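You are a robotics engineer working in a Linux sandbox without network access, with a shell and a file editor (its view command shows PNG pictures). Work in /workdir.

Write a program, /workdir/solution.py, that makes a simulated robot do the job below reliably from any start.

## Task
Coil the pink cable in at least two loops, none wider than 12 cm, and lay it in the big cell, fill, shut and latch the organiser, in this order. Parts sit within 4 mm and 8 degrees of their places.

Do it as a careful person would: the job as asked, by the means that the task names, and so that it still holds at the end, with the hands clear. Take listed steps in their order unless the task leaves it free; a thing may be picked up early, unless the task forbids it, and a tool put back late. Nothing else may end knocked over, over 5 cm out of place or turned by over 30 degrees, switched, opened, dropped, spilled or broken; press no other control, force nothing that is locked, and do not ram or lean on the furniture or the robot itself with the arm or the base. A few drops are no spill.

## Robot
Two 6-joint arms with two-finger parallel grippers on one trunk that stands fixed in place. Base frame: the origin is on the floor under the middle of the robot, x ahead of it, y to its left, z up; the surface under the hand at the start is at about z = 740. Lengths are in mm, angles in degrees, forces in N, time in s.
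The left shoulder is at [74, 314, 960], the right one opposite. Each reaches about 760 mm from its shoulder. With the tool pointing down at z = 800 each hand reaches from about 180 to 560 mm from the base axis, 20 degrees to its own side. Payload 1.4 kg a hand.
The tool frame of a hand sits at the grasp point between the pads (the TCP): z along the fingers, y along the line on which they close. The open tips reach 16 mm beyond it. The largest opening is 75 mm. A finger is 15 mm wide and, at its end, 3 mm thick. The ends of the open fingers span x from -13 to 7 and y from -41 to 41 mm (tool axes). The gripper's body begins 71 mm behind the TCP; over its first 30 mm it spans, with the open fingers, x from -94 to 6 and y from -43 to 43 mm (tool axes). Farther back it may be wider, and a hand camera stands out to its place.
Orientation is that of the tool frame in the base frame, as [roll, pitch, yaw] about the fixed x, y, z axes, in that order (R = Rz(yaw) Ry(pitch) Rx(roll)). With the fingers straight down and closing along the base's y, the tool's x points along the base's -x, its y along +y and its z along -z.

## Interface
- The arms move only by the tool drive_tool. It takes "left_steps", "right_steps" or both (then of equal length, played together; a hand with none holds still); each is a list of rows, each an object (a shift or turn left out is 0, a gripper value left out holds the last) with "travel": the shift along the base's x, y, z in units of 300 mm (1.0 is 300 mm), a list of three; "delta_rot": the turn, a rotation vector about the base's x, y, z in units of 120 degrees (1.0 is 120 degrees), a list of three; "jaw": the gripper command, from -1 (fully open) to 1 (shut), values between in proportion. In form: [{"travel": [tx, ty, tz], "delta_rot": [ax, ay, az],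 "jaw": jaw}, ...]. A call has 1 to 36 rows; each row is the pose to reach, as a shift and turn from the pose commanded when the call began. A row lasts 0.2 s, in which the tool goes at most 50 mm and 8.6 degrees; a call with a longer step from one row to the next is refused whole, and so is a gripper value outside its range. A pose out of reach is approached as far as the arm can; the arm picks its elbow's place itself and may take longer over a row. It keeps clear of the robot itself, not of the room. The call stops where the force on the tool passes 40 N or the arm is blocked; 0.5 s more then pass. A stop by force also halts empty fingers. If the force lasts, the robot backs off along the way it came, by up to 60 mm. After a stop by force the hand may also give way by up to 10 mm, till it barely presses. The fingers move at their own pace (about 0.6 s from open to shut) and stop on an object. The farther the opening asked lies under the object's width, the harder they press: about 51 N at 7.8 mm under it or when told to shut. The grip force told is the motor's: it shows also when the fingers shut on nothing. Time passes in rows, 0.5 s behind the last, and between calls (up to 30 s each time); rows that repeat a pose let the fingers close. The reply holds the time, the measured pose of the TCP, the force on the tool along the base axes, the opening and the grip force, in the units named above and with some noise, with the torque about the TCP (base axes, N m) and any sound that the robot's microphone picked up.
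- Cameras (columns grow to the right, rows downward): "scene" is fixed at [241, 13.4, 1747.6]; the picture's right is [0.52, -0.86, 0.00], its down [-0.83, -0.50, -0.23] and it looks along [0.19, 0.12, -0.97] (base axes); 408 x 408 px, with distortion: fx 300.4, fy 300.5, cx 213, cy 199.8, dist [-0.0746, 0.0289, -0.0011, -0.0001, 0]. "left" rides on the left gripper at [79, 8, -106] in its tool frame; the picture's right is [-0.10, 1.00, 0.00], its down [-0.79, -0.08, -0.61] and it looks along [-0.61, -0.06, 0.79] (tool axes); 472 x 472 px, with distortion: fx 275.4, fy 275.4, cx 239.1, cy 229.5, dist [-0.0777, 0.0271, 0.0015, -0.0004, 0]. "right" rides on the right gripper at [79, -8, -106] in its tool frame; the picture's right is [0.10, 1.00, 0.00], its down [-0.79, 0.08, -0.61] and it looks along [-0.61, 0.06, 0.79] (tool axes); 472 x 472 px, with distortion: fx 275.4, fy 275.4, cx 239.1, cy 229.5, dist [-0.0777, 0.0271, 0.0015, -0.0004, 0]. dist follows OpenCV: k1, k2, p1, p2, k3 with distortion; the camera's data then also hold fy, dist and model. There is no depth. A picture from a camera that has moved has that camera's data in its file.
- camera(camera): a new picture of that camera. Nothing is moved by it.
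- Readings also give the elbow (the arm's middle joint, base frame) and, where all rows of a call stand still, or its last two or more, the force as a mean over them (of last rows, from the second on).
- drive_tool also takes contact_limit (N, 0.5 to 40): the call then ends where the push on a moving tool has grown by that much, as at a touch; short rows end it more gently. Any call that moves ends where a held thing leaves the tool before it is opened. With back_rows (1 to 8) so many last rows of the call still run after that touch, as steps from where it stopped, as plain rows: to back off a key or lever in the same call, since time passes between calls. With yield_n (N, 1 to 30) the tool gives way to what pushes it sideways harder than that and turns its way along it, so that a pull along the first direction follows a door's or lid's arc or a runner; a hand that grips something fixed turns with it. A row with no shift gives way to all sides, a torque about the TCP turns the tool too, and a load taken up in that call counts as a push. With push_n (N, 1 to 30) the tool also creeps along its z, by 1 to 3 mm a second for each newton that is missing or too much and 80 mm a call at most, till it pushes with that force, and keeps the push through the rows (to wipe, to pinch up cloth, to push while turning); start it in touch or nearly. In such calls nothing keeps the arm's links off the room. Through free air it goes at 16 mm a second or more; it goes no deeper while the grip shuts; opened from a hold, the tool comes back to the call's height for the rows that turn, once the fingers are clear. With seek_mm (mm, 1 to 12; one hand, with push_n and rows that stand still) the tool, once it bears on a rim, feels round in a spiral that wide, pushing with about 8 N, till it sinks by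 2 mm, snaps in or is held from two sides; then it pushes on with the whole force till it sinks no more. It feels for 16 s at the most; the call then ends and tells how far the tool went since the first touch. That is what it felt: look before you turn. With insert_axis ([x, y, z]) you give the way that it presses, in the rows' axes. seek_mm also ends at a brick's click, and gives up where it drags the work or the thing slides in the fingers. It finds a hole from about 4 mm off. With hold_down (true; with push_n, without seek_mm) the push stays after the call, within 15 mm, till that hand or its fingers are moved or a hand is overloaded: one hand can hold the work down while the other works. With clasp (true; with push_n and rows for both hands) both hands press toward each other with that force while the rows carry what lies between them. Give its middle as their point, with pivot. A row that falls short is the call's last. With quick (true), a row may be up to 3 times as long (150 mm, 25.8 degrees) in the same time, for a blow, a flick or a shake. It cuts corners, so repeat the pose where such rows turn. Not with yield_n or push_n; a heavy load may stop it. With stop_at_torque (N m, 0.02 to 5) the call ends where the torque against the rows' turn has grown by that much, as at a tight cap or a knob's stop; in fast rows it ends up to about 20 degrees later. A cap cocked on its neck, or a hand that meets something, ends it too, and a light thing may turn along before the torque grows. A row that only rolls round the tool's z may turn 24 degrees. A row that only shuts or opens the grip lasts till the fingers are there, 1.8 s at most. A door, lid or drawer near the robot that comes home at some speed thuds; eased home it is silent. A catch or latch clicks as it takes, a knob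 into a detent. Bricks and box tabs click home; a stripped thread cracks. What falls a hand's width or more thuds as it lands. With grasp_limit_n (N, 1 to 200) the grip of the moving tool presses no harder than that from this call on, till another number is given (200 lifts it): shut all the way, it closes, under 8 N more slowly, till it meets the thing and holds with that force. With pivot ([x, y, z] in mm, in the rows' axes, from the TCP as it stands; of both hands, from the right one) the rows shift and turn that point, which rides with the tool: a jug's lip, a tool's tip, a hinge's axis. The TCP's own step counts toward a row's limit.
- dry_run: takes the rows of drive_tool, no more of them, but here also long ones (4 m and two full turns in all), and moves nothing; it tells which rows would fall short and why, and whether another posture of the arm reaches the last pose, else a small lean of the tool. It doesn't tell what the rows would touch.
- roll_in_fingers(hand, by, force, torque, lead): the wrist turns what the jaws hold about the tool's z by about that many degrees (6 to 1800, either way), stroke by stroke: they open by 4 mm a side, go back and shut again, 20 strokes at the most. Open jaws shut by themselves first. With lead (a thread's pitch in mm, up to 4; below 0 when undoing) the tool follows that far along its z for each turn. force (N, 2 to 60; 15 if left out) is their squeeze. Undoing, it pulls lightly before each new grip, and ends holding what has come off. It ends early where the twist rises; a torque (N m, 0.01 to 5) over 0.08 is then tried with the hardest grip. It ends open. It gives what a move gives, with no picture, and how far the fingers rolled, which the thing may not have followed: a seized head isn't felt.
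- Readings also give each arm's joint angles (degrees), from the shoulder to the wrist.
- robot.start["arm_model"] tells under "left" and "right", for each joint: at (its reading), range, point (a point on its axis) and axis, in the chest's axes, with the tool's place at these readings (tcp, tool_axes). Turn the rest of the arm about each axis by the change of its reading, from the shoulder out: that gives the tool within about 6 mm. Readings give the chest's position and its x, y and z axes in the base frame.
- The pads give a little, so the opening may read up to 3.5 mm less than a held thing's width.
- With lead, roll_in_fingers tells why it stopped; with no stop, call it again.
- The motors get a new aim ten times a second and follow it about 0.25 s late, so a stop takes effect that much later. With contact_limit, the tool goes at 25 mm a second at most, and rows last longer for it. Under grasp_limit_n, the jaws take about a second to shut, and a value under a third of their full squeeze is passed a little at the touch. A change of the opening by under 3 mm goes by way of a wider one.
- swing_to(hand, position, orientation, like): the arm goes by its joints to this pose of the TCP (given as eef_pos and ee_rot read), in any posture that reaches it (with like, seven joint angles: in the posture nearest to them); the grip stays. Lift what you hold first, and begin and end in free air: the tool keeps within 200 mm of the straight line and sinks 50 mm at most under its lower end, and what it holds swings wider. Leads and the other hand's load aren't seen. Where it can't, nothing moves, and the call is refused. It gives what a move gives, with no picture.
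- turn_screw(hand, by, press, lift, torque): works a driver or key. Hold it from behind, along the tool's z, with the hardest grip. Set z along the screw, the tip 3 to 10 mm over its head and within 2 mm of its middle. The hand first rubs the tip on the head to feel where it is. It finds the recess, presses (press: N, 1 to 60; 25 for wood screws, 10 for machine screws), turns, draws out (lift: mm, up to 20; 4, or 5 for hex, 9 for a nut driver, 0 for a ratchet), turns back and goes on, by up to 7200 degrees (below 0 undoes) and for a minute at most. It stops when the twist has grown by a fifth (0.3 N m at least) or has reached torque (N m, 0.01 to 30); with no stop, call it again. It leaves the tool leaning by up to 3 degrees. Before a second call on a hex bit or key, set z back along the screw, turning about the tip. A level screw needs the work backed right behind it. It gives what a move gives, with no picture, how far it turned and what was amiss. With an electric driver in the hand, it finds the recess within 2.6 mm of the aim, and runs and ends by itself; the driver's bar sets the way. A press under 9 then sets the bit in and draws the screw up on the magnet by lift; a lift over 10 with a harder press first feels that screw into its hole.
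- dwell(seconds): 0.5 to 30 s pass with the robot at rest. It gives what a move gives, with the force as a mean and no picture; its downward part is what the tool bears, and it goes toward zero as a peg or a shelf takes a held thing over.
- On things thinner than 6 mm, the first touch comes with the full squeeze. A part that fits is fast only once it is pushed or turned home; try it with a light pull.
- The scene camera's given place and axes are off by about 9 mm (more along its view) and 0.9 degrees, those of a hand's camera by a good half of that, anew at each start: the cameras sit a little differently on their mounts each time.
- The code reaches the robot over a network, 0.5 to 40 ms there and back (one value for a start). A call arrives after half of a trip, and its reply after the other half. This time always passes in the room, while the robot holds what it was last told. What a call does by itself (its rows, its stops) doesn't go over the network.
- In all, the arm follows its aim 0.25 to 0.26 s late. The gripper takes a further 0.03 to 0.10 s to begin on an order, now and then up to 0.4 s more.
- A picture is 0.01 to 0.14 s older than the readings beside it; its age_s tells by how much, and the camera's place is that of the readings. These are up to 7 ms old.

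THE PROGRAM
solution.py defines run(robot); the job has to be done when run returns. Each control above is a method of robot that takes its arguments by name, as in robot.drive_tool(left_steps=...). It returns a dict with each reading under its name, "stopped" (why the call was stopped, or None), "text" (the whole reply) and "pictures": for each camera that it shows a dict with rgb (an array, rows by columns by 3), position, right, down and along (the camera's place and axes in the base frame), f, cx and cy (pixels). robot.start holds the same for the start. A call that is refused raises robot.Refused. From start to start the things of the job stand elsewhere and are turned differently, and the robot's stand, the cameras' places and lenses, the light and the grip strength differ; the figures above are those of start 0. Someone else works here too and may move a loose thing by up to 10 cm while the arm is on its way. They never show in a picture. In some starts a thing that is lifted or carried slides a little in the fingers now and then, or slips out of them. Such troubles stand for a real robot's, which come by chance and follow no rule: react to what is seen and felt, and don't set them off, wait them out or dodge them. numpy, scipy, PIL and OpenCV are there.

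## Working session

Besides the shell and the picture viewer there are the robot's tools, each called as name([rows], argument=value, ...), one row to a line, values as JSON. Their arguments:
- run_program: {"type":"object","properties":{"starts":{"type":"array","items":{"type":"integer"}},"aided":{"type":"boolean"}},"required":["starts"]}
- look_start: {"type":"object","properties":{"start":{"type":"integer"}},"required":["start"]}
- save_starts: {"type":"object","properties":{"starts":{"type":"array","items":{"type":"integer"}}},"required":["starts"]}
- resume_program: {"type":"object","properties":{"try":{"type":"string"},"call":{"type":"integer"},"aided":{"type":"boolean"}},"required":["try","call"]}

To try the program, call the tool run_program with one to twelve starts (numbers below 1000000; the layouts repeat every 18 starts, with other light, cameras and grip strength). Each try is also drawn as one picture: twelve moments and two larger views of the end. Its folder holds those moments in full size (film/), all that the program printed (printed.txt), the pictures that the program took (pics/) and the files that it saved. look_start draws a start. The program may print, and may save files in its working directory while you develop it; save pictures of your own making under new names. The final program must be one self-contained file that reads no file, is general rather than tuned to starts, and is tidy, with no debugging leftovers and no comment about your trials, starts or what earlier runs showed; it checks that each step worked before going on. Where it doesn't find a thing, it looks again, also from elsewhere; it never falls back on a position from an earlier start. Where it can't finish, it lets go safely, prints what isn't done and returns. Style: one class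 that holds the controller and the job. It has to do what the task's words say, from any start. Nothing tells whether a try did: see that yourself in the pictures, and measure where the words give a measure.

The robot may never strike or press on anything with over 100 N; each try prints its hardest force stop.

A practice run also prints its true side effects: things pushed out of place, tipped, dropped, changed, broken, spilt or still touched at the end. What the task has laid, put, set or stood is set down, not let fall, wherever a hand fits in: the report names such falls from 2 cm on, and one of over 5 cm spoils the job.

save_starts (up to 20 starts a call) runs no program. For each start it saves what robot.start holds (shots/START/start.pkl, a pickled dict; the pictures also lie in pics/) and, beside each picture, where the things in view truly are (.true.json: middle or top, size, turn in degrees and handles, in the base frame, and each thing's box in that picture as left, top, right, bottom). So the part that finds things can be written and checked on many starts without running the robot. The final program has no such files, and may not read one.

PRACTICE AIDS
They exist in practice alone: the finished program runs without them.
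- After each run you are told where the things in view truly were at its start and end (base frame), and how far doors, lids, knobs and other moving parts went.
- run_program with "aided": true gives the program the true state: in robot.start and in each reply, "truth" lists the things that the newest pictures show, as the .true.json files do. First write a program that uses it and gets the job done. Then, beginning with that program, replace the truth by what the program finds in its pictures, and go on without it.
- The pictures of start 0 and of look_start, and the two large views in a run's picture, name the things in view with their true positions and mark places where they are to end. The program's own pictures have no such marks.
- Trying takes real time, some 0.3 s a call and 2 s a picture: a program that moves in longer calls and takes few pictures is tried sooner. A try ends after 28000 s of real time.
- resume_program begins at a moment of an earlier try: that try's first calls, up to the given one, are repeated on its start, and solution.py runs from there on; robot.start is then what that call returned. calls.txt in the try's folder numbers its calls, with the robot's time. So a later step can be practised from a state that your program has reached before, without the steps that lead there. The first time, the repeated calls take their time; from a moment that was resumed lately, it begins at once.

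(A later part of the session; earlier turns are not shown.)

View /workdir/v/a.png

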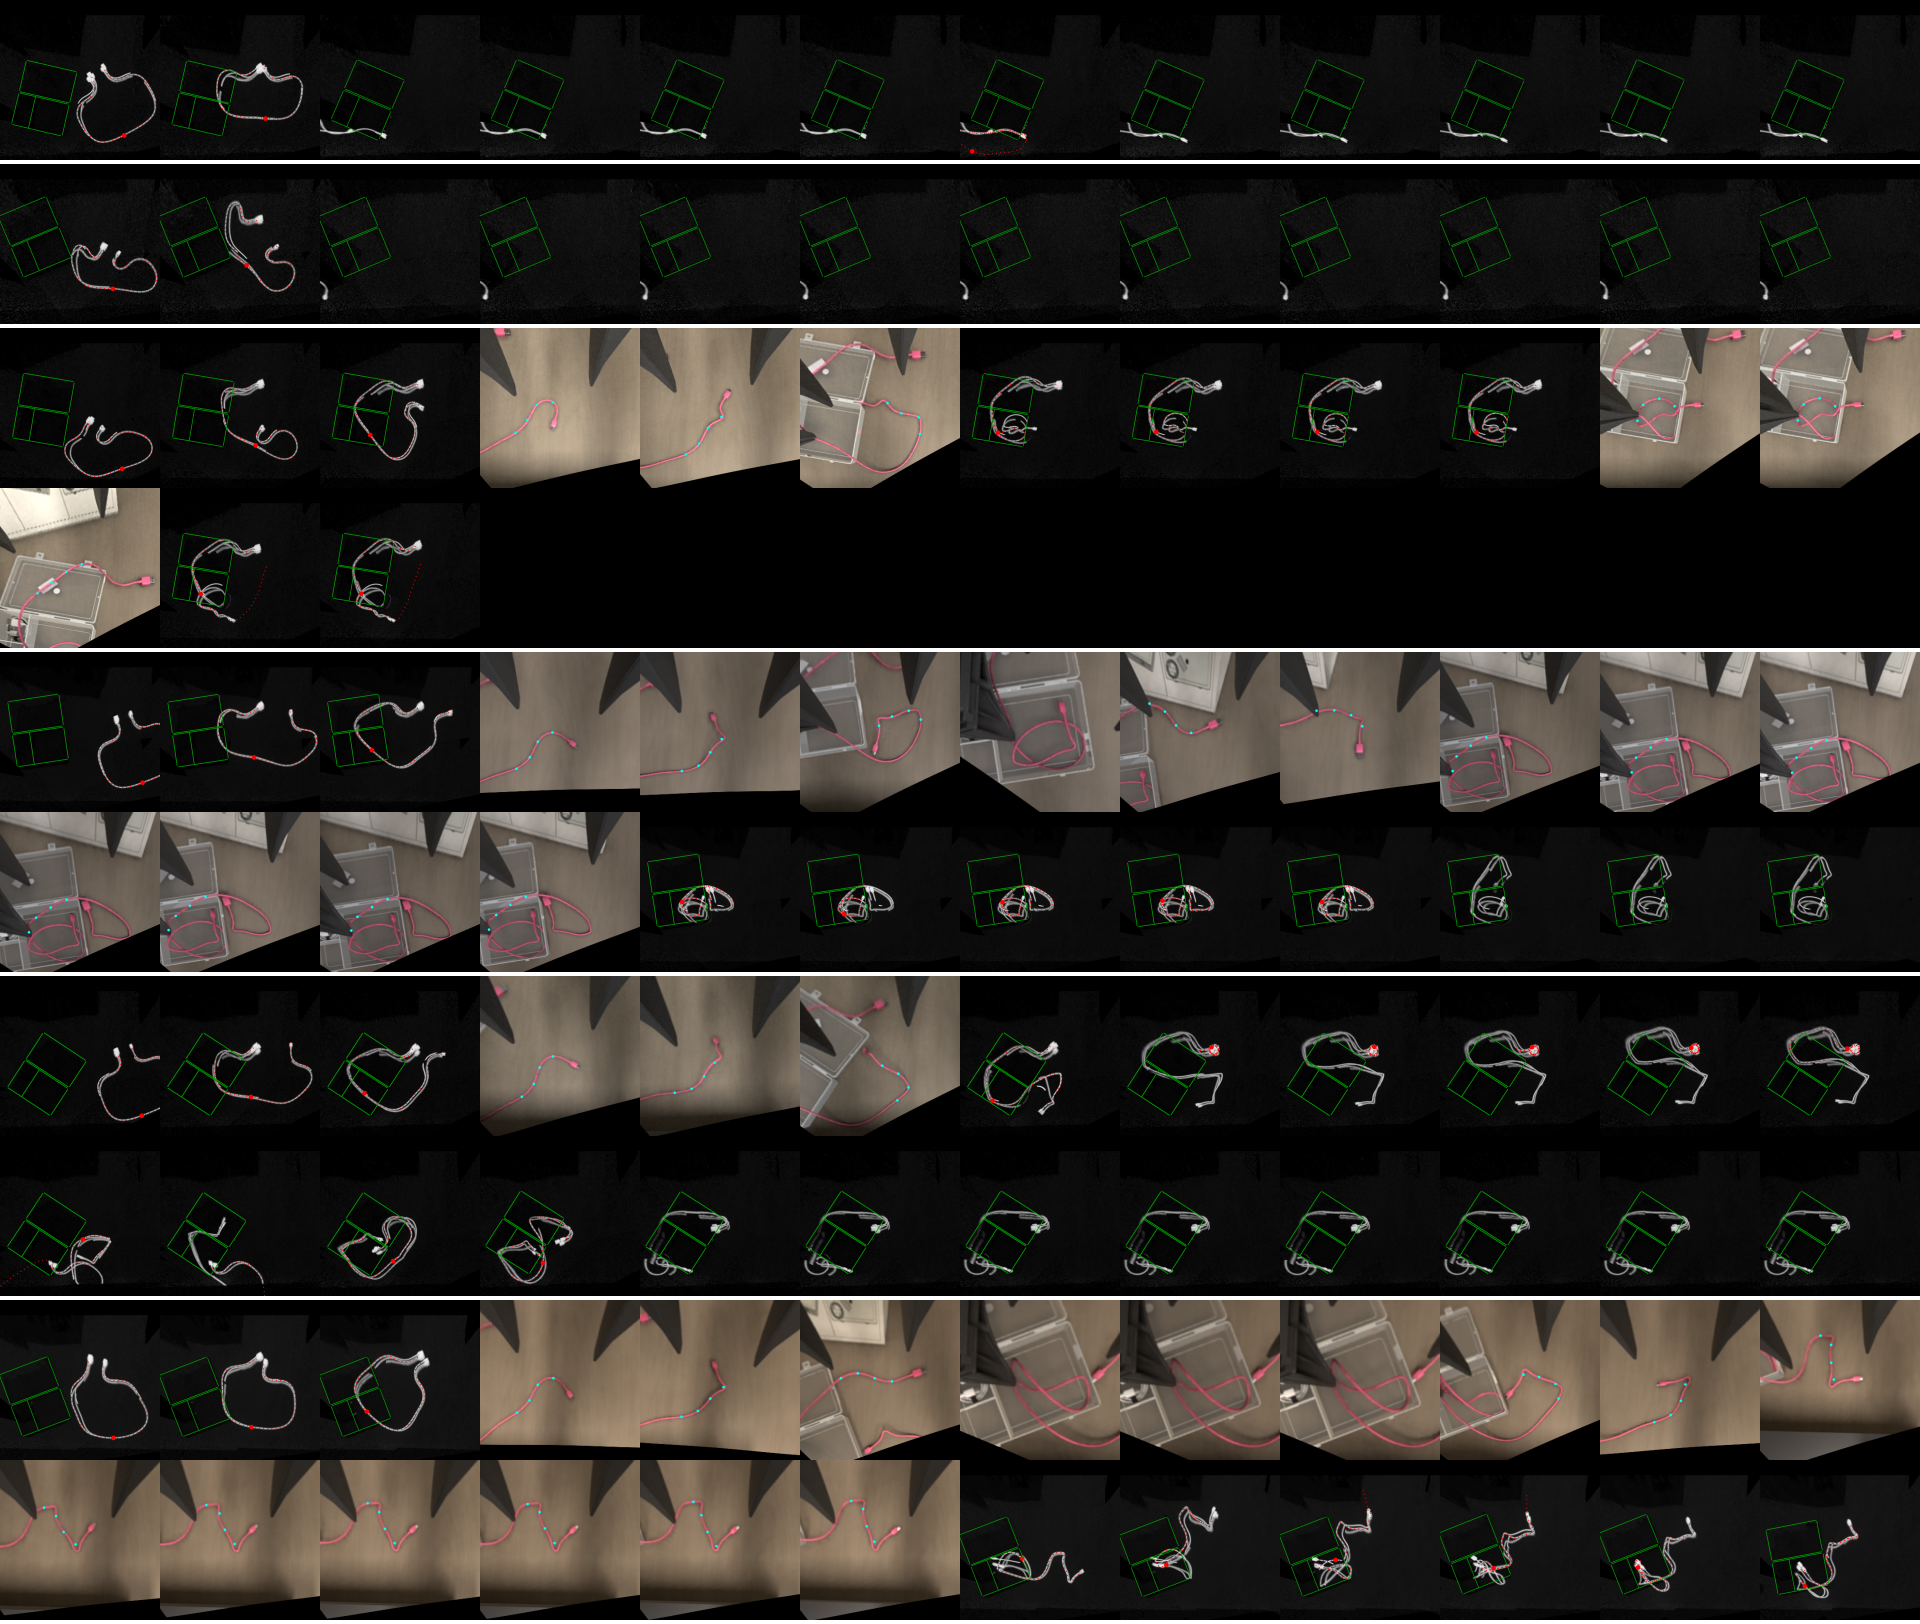

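```bash
cd /workdir && wc -l dev/job.py && cat dev/t_f.py && cat dev/mk.sh dev/s.sh dev/t.sh dev/r.sh && sed -n 1,420p dev/job.py
```

```text
1654 dev/job.py

def test(s, robot):
    s.views = []
    views = s.survey()
    pickle.dump(dict(views=views, error=s.error, box=s.box, start={k: v for k, v in robot.start.items() if k != 'pictures'}), open('cal.pkl', 'wb'))
    s.make_room()
    s.coil()
    s.note('COILED')
    pickle.dump(dict(error=s.error, box=s.box, level=s.level), open('coiled.pkl', 'wb'))
    s.fill(); s.shut()
    s.latch('left'); s.latch('right')
    s.park('right'); s.show(s.view_box('left'), s.placed([33, 0, 0])[:2], 130, height=770); s.park('left'); s.note('DONE')
cd /workdir; cat dev/job.py dev/$1.py dev/hook.py > solution.py; python -m py_compile solution.py
cd /workdir; date; for d in runs/$1_*; do echo "${d#runs/} tuck $(grep -c ' tuck' $d/log.txt) again $(grep -c AGAIN $d/log.txt) straighten $(grep -c straighten $d/log.txt) short $(grep -c 'short:' $d/log.txt) turned $(grep -o 'turned [0-9]*' $d/log.txt | cut -c8- | tr '\n' ' ') $(grep -e COILED $d/log.txt) $(grep -v '^$' $d/log.txt | tail -1 | cut -c1-100)"; done
python - $1 <<'Q'
import cv2,numpy as np,glob,sys
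ims=[]
for d in sorted(glob.glob(f'runs/{sys.argv[1]}_start*')):
    im=[cv2.imread(f'{d}/{n}.png') for n in ('cellB','cell')]; im=np.vstack([np.zeros((300,300,3),np.uint8) if i is None else cv2.resize(np.uint8(np.clip(i*(105/i.mean()),0,255)),(300,300),interpolation=cv2.INTER_AREA) for i in im])
    cv2.putText(im,d[14:],(4,18),0,.6,(0,255,255),2); cv2.circle(im,(150,450),106,(0,255,0),1); ims.append(im)
ims+=[ims[0]*0]*(-len(ims)%6)
cv2.imwrite('v/a.png',np.vstack([np.hstack(ims[k:k+6]) for k in range(0,len(ims),6)]))
Q
cd /workdir; r=$1; shift; for n in "$@"; do echo "== $n"; grep -v -e ' pinch [lr]' -e '^  ' -e 'sweep \[\]' -e ' box ' -e relocate -e ' plug ' -e ' spy' runs/${r}_start$n/log.txt | sed 's/, /,/g; s/  */ /g; s/array//g' | cut -c1-${W:-100} | tail -${N:-25}; done
python - $r "$@" <<'Q'
import cv2,numpy as np,sys
I=[cv2.imread(f'runs/{sys.argv[1]}_start{n}/tiles.png') for n in sys.argv[2:]]
cv2.imwrite('v/a.png',np.vstack([np.vstack([i,np.full((4,i.shape[1],3),255,np.uint8)]) for i in I if i is not None]))
Q
cd /workdir; echo "RESUME='$2'" | cat dev/job.py - dev/$1.py dev/hook.py > solution.py; python -m py_compile solution.py
"""Coil the pink cable, pack the cable organiser, shut it and latch it."""
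from itertools import product

import cv2
import numpy as np
from scipy import ndimage as ndi
from scipy.spatial.transform import Rotation

HANDS = ('left', 'right')
SIDE = {'left': 1, 'right': -1}
OTHER = {'left': 'right', 'right': 'left'}
JOINTS = [0, 1, 3, 4, 5, 6]         # the joints that move, among the seven readings
TABLE = 740.0
RIM = 767.0                         # top of the organiser's walls
TIP = 16.0                          # the fingertips reach this far beyond the TCP
CAMERA = np.array([79.0, 0.0, -106.0])
HINGE = 66.0                        # behind the middle of the big cell
LID_OPEN = 188.4
PAD = np.array([0.0, 0.0, 13.0])    # where the fingertips pinch, in the tool frame
CABLE = 885.0
ELBOW_BENT = 34.0                   # the least bend of the elbow that keeps the arm from being stretched
MAP_CENTRE, MAP_HALF = np.array([400.0, -180.0]), np.array([280, 460])
OUTLINE = np.array([[90, 7, -126], [90, -7, -126], [-88, 46, -72], [-88, -46, -72], [-3, 51, -56], [-3, -51, -56],
                    [0, 22, 5], [0, -22, 5], [-57, 27, -173], [-57, -27, -173], [-100, 0, -165]], float)
BALLS = np.array([[-3, 0, 8, 12], [-12, 0, -15, 20], [-25, 0, -42, 30], [-15, 22, -86, 25], [-15, -22, -86, 25],
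                  [-70, 22, -86, 25], [-70, -22, -86, 25], [-44, 0, -135, 42], [-44, 0, -190, 45], [-95, 0, -165, 35],
                  [-44, 0, -250, 45], [85, 0, -118, 28], [40, 0, -115, 20]], float)
FINGER = np.array([[7, 39, 16], [7, 55, -40], [7, 60, -60], [-60, 38, -60], [-9, 38, 14]], float)
LEANS = np.array([lean for lean in product(range(-48, 49, 8), repeat=2) if np.hypot(*lean) < 52])
MIDDLE = 400.0
WHITE_PLUG = np.array([-3.5, 11.3, 752.0])      # where the white cable is gripped, from its middle
HOLES = np.array([14.5, 11.5, 758.0])           # between the two holes in that plug's shell
LATCHES = {'left': 89.0, 'right': -23.0}        # how far left of the big cell each hand's latch sits
SMALL_CELL = np.array([100.5, -31.5, 0.0])      # the empty one, as (left, back) from the big cell
HOLD = 80.0                         # how far behind the plug the cable is held to be laid
LOBES = {1: dict(kinks=((40, 138), (125, 112)), turn=195, drop=-77,
                 anchor=(55, 25, 45), yaw=8, pull=-85, total=510, hold=((52, 30), (41, 18)),
                 path=[(-18, -41, 224, 209), (71, -49, 177, 98), (33, -26, 96, 65), (-37, -21, 96, 17), (-1, -23, 32, 3), (-15, -25, 10, 10)]),
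         -1: dict(kinks=((40, 138), (125, 122)), turn=178, drop=-86,
                  anchor=(8, 35, 45), yaw=24, pull=-70, total=458, hold=((54, 30), (45, 20)),
                  path=[(-16, -70, 228, 195), (45, -58, 179, 112), (33, -33, 94, 68), (-25, -10, 105, 12), (-15, -17, 38, 10), (-22, -20, 10, 15)])}


def turn(axis, degrees):
    """Rotation matrix about 'x', 'y', 'z' or a unit vector."""
    axis = np.eye(3)['xyz'.index(axis)] if isinstance(axis, str) else np.asarray(axis, float)
    x, y, z = axis
    cross = np.array([[0, -z, y], [z, 0, -x], [-y, x, 0]])
    angle = np.radians(degrees)
    return np.eye(3) + np.sin(angle) * cross + (1 - np.cos(angle)) * cross @ cross


def spin(vector):
    """Rotation matrix of a rotation vector in degrees."""
    return Rotation.from_rotvec(vector, degrees=True).as_matrix()


def twist(matrix):
    """Rotation vector, in degrees, of a rotation matrix."""
    return Rotation.from_matrix(matrix).as_rotvec(degrees=True)


def facing(yaw, lean=0.0, roll=0.0):
    """Tool axes with the fingers down, the camera behind them as seen along yaw, and the tips leaning ahead."""
    return turn('z', yaw) @ turn('y', -lean) @ turn('x', roll) @ np.diag([-1.0, 1.0, -1.0])


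def heading(degrees):
    return np.array([np.cos(np.radians(degrees)), np.sin(np.radians(degrees))])


def bearing(vector):
    return np.degrees(np.arctan2(vector[1], vector[0]))


def wrap(degrees):
    return (degrees + 180.0) % 360.0 - 180.0


def lid_point(along, depth, angle=LID_OPEN):
    """(back, height) of a point of the lid, `along` from the hinge and `depth` outside its rim."""
    c, s = heading(angle)
    return HINGE - along * c + depth * s, RIM + along * s + depth * c


def frame(right, left, near, far):
    """The four sides of a rectangle that runs from right to left, and between two (back, height) points."""
    near, far = np.array(near, float), np.array(far, float)
    trim = 4 * (far - near) / np.linalg.norm(far - near)
    return [((right + 4, *near), (left - 4, *near)), ((right + 4, *far), (left - 4, *far)),
            ((right, *(near + trim)), (right, *(far - trim))), ((left, *(near + trim)), (left, *(far - trim)))]


def lid_lines(angle):
    """Bright lines of the lid: its rim, and the ridge on its top."""
    return np.array(frame(-67, 133.2, lid_point(2.2, 0.9, angle), lid_point(127.4, 0.9, angle))
                    + frame(-54.9, 121.6, lid_point(12.5, 7, angle), lid_point(116.5, 7, angle)))


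def organiser_lines():
    """Bright lines of the open organiser as (left, back, height) from the middle of the big cell."""
    lines = frame(-67, 133.5, (-63, RIM), (63, RIM))
    lines += [((66.9, -61, 766.2), (66.9, 61, 766.2)), ((69, 0, 766.2), (131.5, 0, 766.2))]
    lines += frame(-54.9, 121.6, (-50.6, 741.2), (50.6, 741.2))
    return np.vstack([lines, lid_lines(LID_OPEN)])


def bundle_pattern():
    """Points on and round the strapped white cable, as (left, back, height) from its middle, and how bright each is."""
    left, back = np.mgrid[-32:33, -32:33].reshape(2, -1) * 1.0
    radius = np.hypot(left, back)
    shade, height = np.select([radius < 17, radius < 26.5], [0.15, 0.65], 0.3), np.where(radius < 28, 750.0, 747.0)
    for right_end, left_end, front, rear, top, bright in ((-4, 4, -26, -17, 752, 0.0), (-13, 7, 2, 18, 758.5, 1.0),
                                                          (8, 19, 4, 15, 758, 0.25), (-22, -13, 8, 11, 757, 0.9),
                                                          (-7, 8, -18, -8, 758, 1.0), (-13, -8, -17, -9, 757, 0.25),
                                                          (8, 18, -15, -12, 757, 0.9)):
        inside = (left >= right_end) & (left <= left_end) & (back >= front) & (back <= rear)
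        shade[inside], height[inside] = bright, top
    return np.c_[left - 1, back + 1, height][radius < 32], shade[radius < 32]


BUNDLE, BUNDLE_SHADE = bundle_pattern()
LINES = organiser_lines()
RIM_LINES, BODY_LINES = 6, 10       # how many of the lines belong to the rim, and to the body


class Job:
    """The controller of the two arms and the job that they do."""

    class Failed(Exception):
        """A step could not be finished."""

    def __init__(self, robot):
        self.robot = robot
        self.reply = robot.start
        chest = np.array(robot.start['chest position'], float)
        self.arm = {}
        for hand in HANDS:
            model = robot.start['arm_model'][hand]
            axes = np.array(model['axis'], float)[JOINTS]
            self.arm[hand] = dict(
                at=np.array(model['at'], float)[JOINTS], range=np.array(model['range'], float)[JOINTS],
                points=np.array(model['point'], float)[JOINTS] + chest,
                axes=axes / np.linalg.norm(axes, axis=1)[:, None], tcp=np.array(model['tcp'], float) + chest,
                tool=Rotation.from_matrix(np.array(model['tool_axes'], float).T).as_matrix())
        self.error = {hand: np.zeros(12) for hand in HANDS}     # joint offsets; camera shift and turn on its mount
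        self.command, self.target, self.aims = {}, {}, {}       # where each hand was sent: as read, truly, as joints
        for hand in HANDS:
            self.resume(hand)
        self.level = {hand: 0.0 for hand in HANDS}              # how much higher than reckoned the tips touch
        self.clicks = 0                                         # how many moves were heard to make a click
        self.lift = 0.0                                         # how much higher than it is the organiser last looked
        self.kinks = {1: [], -1: []}                            # where each half of the pink cable has been bent
        self.laid = False                                       # whether its first half has been laid
        self.box = None                                         # x, y of the big cell and the heading of its back

    # ---------------------------------------------------------------- kinematics

    def chain(self, hand, angles):
        """Tool pose at these joint angles, with a point on each joint's axis and that axis."""
        arm = self.arm[hand]
        rot, shift, points, axes = np.eye(3), np.zeros(3), [], []
        for point, axis, change in zip(arm['points'], arm['axes'], angles - arm['at']):
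            points.append(rot @ point + shift)
            axes.append(rot @ axis)
            step = turn(axis, change)
            shift = rot @ (point - step @ point) + shift
            rot = rot @ step
        return rot @ arm['tcp'] + shift, rot @ arm['tool'], np.array(points), np.array(axes)

    def solve(self, hand, pos, rot, margin=2.0, seed=None, loose=False):
        """Joint readings that truly put the tool at this pose, or None; if loose, as near to the pose as they get."""
        arm, offset, lever = self.arm[hand], self.error[hand][:6], 60 if loose else 150
        low, high = np.maximum(arm['range'][:, 0] + margin, [-180, -180, ELBOW_BENT, -180, 0, -180]), arm['range'][:, 1] - margin
        if seed is None:
            base = bearing(pos[:2] - arm['points'][0, :2]) * arm['axes'][0, 2]
            wrist = wrap(bearing(-rot[:2, 0]) - base * arm['axes'][0, 2]) * np.sign(arm['axes'][5, 2])
            seed = [base, 25, 95, 55, 90, wrist]
        angles = np.clip(seed, low, high)
        for _ in range(30):
            p, r, points, axes = self.chain(hand, angles + offset)
            miss = np.r_[pos - p, np.radians(twist(rot @ r.T)) * lever]
            size = np.linalg.norm(miss)
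            if size < 0.1:
                return angles
            jac = np.vstack([np.cross(axes, p - points).T, axes.T * lever])
            pull = jac.T @ miss
            jac[:, (angles <= low) & (pull < 0) | (angles >= high) & (pull > 0)] = 0
            step = np.linalg.solve(jac.T @ jac + (400 if loose else 25) * np.eye(6), jac.T @ miss * min(1, 100 / size))
            angles = np.clip(angles + np.degrees(step), low, high)
        return angles if loose else None

    def reachable(self, hand, pos, rot, margin=4.0):
        """Whether the arm reaches this pose with the hand clear of the robot's platform and of the other hand."""
        if self.platform_gap(pos, rot) < -8 or self.hand_gap(pos, rot, *self.pose(OTHER[hand])) < 10:
            return False
        angles = self.solve(hand, np.asarray(pos, float), rot, margin)
        if angles is None:
            return False
        read = self.chain(hand, angles)[:2]
        return self.platform_gap(*read) > 4 and self.hand_gap(*read, *self.reading(OTHER[hand])) > 18

    @staticmethod
    def platform_gap(pos, rot):
        points = pos + OUTLINE @ rot.T
        return np.hypot(np.maximum(points[:, 0] - 143, 0), np.maximum(np.abs(points[:, 2] - 827) - 25, 0)).min() - 34

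    @staticmethod
    def hand_gap(pos, rot, other_pos, other_rot):
        ours, theirs = pos + BALLS[:, :3] @ rot.T, other_pos + BALLS[:, :3] @ other_rot.T
        return (np.linalg.norm(ours[:, None] - theirs, axis=2) - BALLS[:, 3:] - BALLS[:, 3]).min()

    def angles(self, hand):
        return np.array(self.reply[hand + '_joint angles'], float)[JOINTS]

    def reading(self, hand):
        return (np.array(self.reply[hand + '_eef_pos'], float),
                Rotation.from_euler('xyz', self.reply[hand + '_ee_rot'], degrees=True).as_matrix())

    def corrected(self, hand, angles, pos, rot):
        """Where something on the hand truly is that is read at this pose."""
        p0, r0, _, _ = self.chain(hand, angles)
        p1, r1, _, _ = self.chain(hand, angles + self.error[hand][:6])
        fix = r1 @ r0.T
        return p1 + fix @ (pos - p0), fix @ rot

    def pose(self, hand):
        return self.corrected(hand, self.angles(hand), *self.reading(hand))

    def opening(self, hand):
        return self.reply[hand + '_grip_width']

    # ---------------------------------------------------------------- motion

    def swivel(self, hand, angles):
        """How far the first and the last joint together turn a hand about the vertical."""
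        signs = np.sign(self.arm[hand]['axes'][:, 2])
        return angles[0] * signs[0] + angles[5] * signs[5]

    def path(self, hand, start, pos, rot, step, angle):
        """Joint readings along the way to a true pose: on a straight line if the arm allows, else by the joints."""
        end = self.solve(hand, pos, rot, 1.5)
        if end is None:
            end = self.solve(hand, pos, rot, 1.5, start, loose=True)
        (p0, r0, _, _), (p1, r1, _, _) = (self.chain(hand, angles + self.error[hand][:6]) for angles in (start, end))
        total = r1 @ r0.T
        yaw = bearing([total[0, 0] + total[1, 1], total[1, 0] - total[0, 1]])
        wanted = self.swivel(hand, end) - self.swivel(hand, start)
        yaw = wanted + wrap(yaw - wanted)       # the way round that the wrist's range allows
        tilt = twist(turn('z', -yaw) @ total)
        swing = np.hypot(abs(yaw) + abs(tilt[2]), np.linalg.norm(tilt[:2]))
        shares = np.linspace(0, 1, int(max(np.linalg.norm(p1 - p0) / step, swing / angle)) + 2)[1:]
        plain = start + shares[:, None] * (end - start)
        straight = [self.solve(hand, p0 + (p1 - p0) * share, turn('z', yaw * share) @ spin(tilt * share) @ r0, 1.0, seed)
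                    for share, seed in zip(shares, plain)]
        return list(plain) if any(angles is None for angles in straight) else straight

    def drive(self, hand, *goals, step=45.0, angle=8.0, jaw=None, hold=0, **options):
        """Take a hand through true poses (position, axes), then hold for some rows; False if it stops or falls short."""
        way, poses = [self.aims[hand]], [self.command[hand]]
        for pos, rot in goals:
            way += self.path(hand, way[-1], np.array(pos, float), rot, step, angle)
        for angles in way[1:]:
            (p0, r0), (p1, r1, _, _) = poses[-1], self.chain(hand, angles)
            p1[0] += max(0.0, 4 - self.platform_gap(p1, r1))
            swing = twist(r1 @ r0.T)
            count = int(max(np.linalg.norm(p1 - p0) / 49.5, np.linalg.norm(swing) / 8.5)) + 1
            poses += [(p0 + (p1 - p0) * share, spin(swing * share) @ r0) for share in np.arange(1, count + 1) / count]
        self.aims[hand], self.target[hand] = way[-1], self.chain(hand, way[-1] + self.error[hand][:6])[:2]
        poses = poses[1:] + poses[-1:] * hold
        grip = {} if jaw is None else {'jaw': float(np.clip(1 - jaw / 37.5, -1, 1))}
        for part in np.array_split(np.arange(len(poses)), (len(poses) + 21) // 22):
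            p0, r0 = self.command[hand]
            rows = [dict(travel=list((poses[k][0] - p0) / 300), delta_rot=list(twist(poses[k][1] @ r0.T) / 120), **grip)
                    for k in part]
            self.reply = self.robot.drive_tool(**{hand + '_steps': rows}, **options)
            self.command[hand] = poses[part[-1]]
            self.clicks += 'click' in self.reply['text']
            behind = np.linalg.norm(self.reading(hand)[0] - self.command[hand][0])
            if self.reply['stopped'] or 'out of reach' in self.reply['text'] or behind > 45:
                self.note('short:', round(behind), [l[l.find('row'):] for l in self.reply['text'].split('\n') if 'row' in l])
                self.resume(hand)
                return False
        return True

    def resume(self, hand):
        """Take the place where a hand stands as the one that it was sent to."""
        self.command[hand], self.target[hand], self.aims[hand] = self.reading(hand), self.pose(hand), self.angles(hand)

    def move(self, hand, pos=None, rot=None, **options):
        pos = self.target[hand][0] if pos is None else pos
        rot = self.target[hand][1] if rot is None else rot
        return self.drive(hand, (pos, rot), **options)

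    def grip(self, hand, width, hold=0, **options):
        """Open to this width; 0 shuts the fingers with their full squeeze."""
        return self.move(hand, jaw=width, hold=hold, **options)

    def park(self, hand):
        """Take a hand up and out to its own side."""
        pos, home = self.pose(hand)[0], np.array([280, 440 * SIDE[hand], 950])
        if pos[2] < 880:
            self.rise(hand, 890)
        if np.linalg.norm(self.target[hand][0] - home) > 1:
            self.move(hand, home, facing(10 * SIDE[hand]))

    def rise(self, hand, height):
        """Go straight up to this height."""
        return self.move(hand, np.r_[self.target[hand][0][:2], height])

    def tip(self, hand):
        pos, rot = self.pose(hand)
        return pos + rot @ PAD

    def resting(self, hand, point, rot, width, surface):
        """Place of the TCP with the pads round a point and the lowest corner of the fingers on a surface."""
        low = TIP * -rot[2, 2] + 6 * abs(rot[2, 0]) + width / 2 * abs(rot[2, 1])
        return np.r_[np.asarray(point)[:2] - (rot @ PAD)[:2], surface + low + self.level[hand]]

    def lower(self, hand, pos, firmly):
        """Go down to a place, or onto what is just above it; gives how far above it that is, and the joints' give."""
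        self.move(hand, pos + [0, 0, 9], step=20)
        lag, above = np.clip(self.pose(hand)[0] - self.target[hand][0], -8, 8), np.inf
        for deeper in (4, 8, 12, 16, 20)[:5 if firmly else 3]:
            self.move(hand, pos - lag - [0, 0, deeper], step=5, hold=1)
            before, above = above, self.pose(hand)[0][2] - pos[2]
            if before - above < 1.6 if firmly else above + deeper > 2.0:
                break
        self.note('pinch', hand, np.round(pos), 'lag', lag, 'err', self.pose(hand)[0] - pos, deeper, self.reply[hand + '_ft_force'], round(self.level[hand], 1))
        return above, lag

    def pinch(self, hand, point, rot, width, surface=TABLE, firmly=True, gently=False):
        """Set the open fingertips lightly on the surface round a point and shut them; gives the opening."""
        pos = self.resting(hand, point, rot, width, surface)
        self.move(hand, pos + [0, 0, 45], rot, jaw=width)
        above, lag = self.lower(hand, pos, firmly)
        self.level[hand] += np.clip(above, -4, 1) * firmly
        if gently:
            self.move(hand, pos - lag + [0, 0, min(above, 1) - 2], jaw=0, hold=5, grasp_limit_n=5)
        self.move(hand, pos - lag + [0, 0, min(above, 1) - 2 - firmly], jaw=0, hold=3, grasp_limit_n=200)
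        return self.opening(hand)

    def note(self, *words):
        print(round(self.reply['t'], 1), *words, file=open('log.txt', 'a'))

    # ---------------------------------------------------------------- pictures

    def picture(self, hand):
        """A picture of a hand's camera with the joint readings that go with it."""
        self.reply = {**self.reply, **self.robot.camera(camera=hand)}
        shot = self.reply['pictures'][hand]
        rgb = np.asarray(shot['rgb'], np.float32)
        view = dict(hand=hand, rgb=rgb, angles=self.angles(hand), tool=self.reading(hand),
                    focal=np.array([shot['f'], shot['fy']]), middle=np.array([shot['cx'], shot['cy']]),
                    dist=np.array(shot['dist'], float), pos=np.array(shot['position'], float),
                    rot=np.array([shot['right'], shot['down'], shot['along']], float).T,
                    pink=3 * (rgb @ np.float32([1, -1.5, 0.5])) / (rgb.sum(2) + 30),
                    bright=np.log(cv2.GaussianBlur(0.6 * rgb[..., 2] + 0.4 * rgb[..., 1], (0, 0), 0.7) + 25))
        pos, rot = self.pose(hand)
        for side in (-1, 1) if self.opening(hand) > 70 else ():
            cv2.fillConvexPoly(view['pink'], np.int32(self.project(view, pos + FINGER * [1, side, 1] @ rot.T)), np.nan)
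        return view

    def camera(self, view):
        """True place and axes of the camera that took a view."""
        hand, error = view['hand'], self.error[view['hand']]
        pos, rot = self.corrected(hand, view['angles'], view['pos'], view['rot'])
        tool = self.chain(hand, view['angles'] + error[:6])[1]
        return pos + tool @ error[6:9], spin(tool @ error[9:]) @ rot

    def project(self, view, points, camera=None):
        """Pixels of points in the base frame; those out of sight land outside the picture."""
        pos, rot = camera or self.camera(view)
        local = (np.asarray(points, float) - pos) @ rot
        x, y = (local[..., k] / np.maximum(local[..., 2], 1e-3) for k in (0, 1))
        r2 = np.minimum(x * x + y * y, 3.0)
        k1, k2, p1, p2, k3 = view['dist']
        radial = 1 + r2 * (k1 + r2 * (k2 + r2 * k3))
        bent = np.stack([x * radial + 2 * p1 * x * y + p2 * (r2 + 2 * x * x),
                         y * radial + 2 * p2 * x * y + p1 * (r2 + 2 * y * y)], -1)
        return np.where((r2 < 3.0)[..., None], bent * view['focal'] + view['middle'], -99.0)

    def overhead(self, view, layer, centre, half, height, yaw=0.0, cell=1.0, fill=0.0):
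        """A layer of a view on a level plane: rows run along yaw, columns to the left of it."""
        rows, cols = (np.arange(-(n // cell), n // cell + 1) * cell for n in np.broadcast_to(half, 2))
        flat = centre[:2] + rows[:, None, None] * heading(yaw) + cols[None, :, None] * heading(yaw + 90)
        pixels = self.project(view, np.dstack([flat, height(flat) if callable(height) else np.full(flat.shape[:2], height)])).astype(np.float32)
        return cv2.remap(layer, pixels[..., 0], pixels[..., 1], cv2.INTER_LINEAR, borderValue=fill)

    def aim(self, hand, point, yaw=0.0, lean=0.0, roll=0.0, height=920.0, tilt=np.eye(3)):
        """A reachable pose, leaning more if need be, whose camera has the point in the clear part of its picture."""
        for extra in (0, 10, 20, 30, 40):
            rot = tilt @ facing(yaw, lean + extra, roll)
            eye, ray = rot @ CAMERA, rot @ np.array([-0.28, 0.0, 0.96])
            pos = np.r_[point[:2] - eye[:2] + ray[:2] * (height + eye[2] - TABLE) / ray[2], height]
            if (pos + rot @ [-130, 0, -130])[0] < 570 and self.reachable(hand, pos, rot):
                return pos, rot
        return None

    def look(self, hand, point, **how):
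        """A picture of a place on the table, or None if the hand cannot take it that way."""
        goal = self.aim(hand, np.asarray(point, float), **how)
        if goal is None or not self.move(hand, *goal, jaw=75, hold=1):
            return None
        return self.picture(hand)

    def radial(self, hand, point):
        """Heading from the arm's first axis to a point."""
        return bearing(np.asarray(point)[:2] - self.arm[hand]['points'][0, :2])

    # ---------------------------------------------------------------- the organiser and the calibration

    def placed(self, points, box=None):
        """Base-frame place of (left, back, height) points of the organiser."""
        box = self.box if box is None else box
        points = np.asarray(points, float)
        flat = box[:2] + points[..., :1] * heading(box[2] + 90) + points[..., 1:2] * heading(box[2])
        return np.concatenate([flat, points[..., 2:] + sum(box[3:])], -1)

    def spot_box(self, view, centre=(330, 20), radius=190, yaws=np.arange(-50, 51, 2.0), lifts=(0,)):
```

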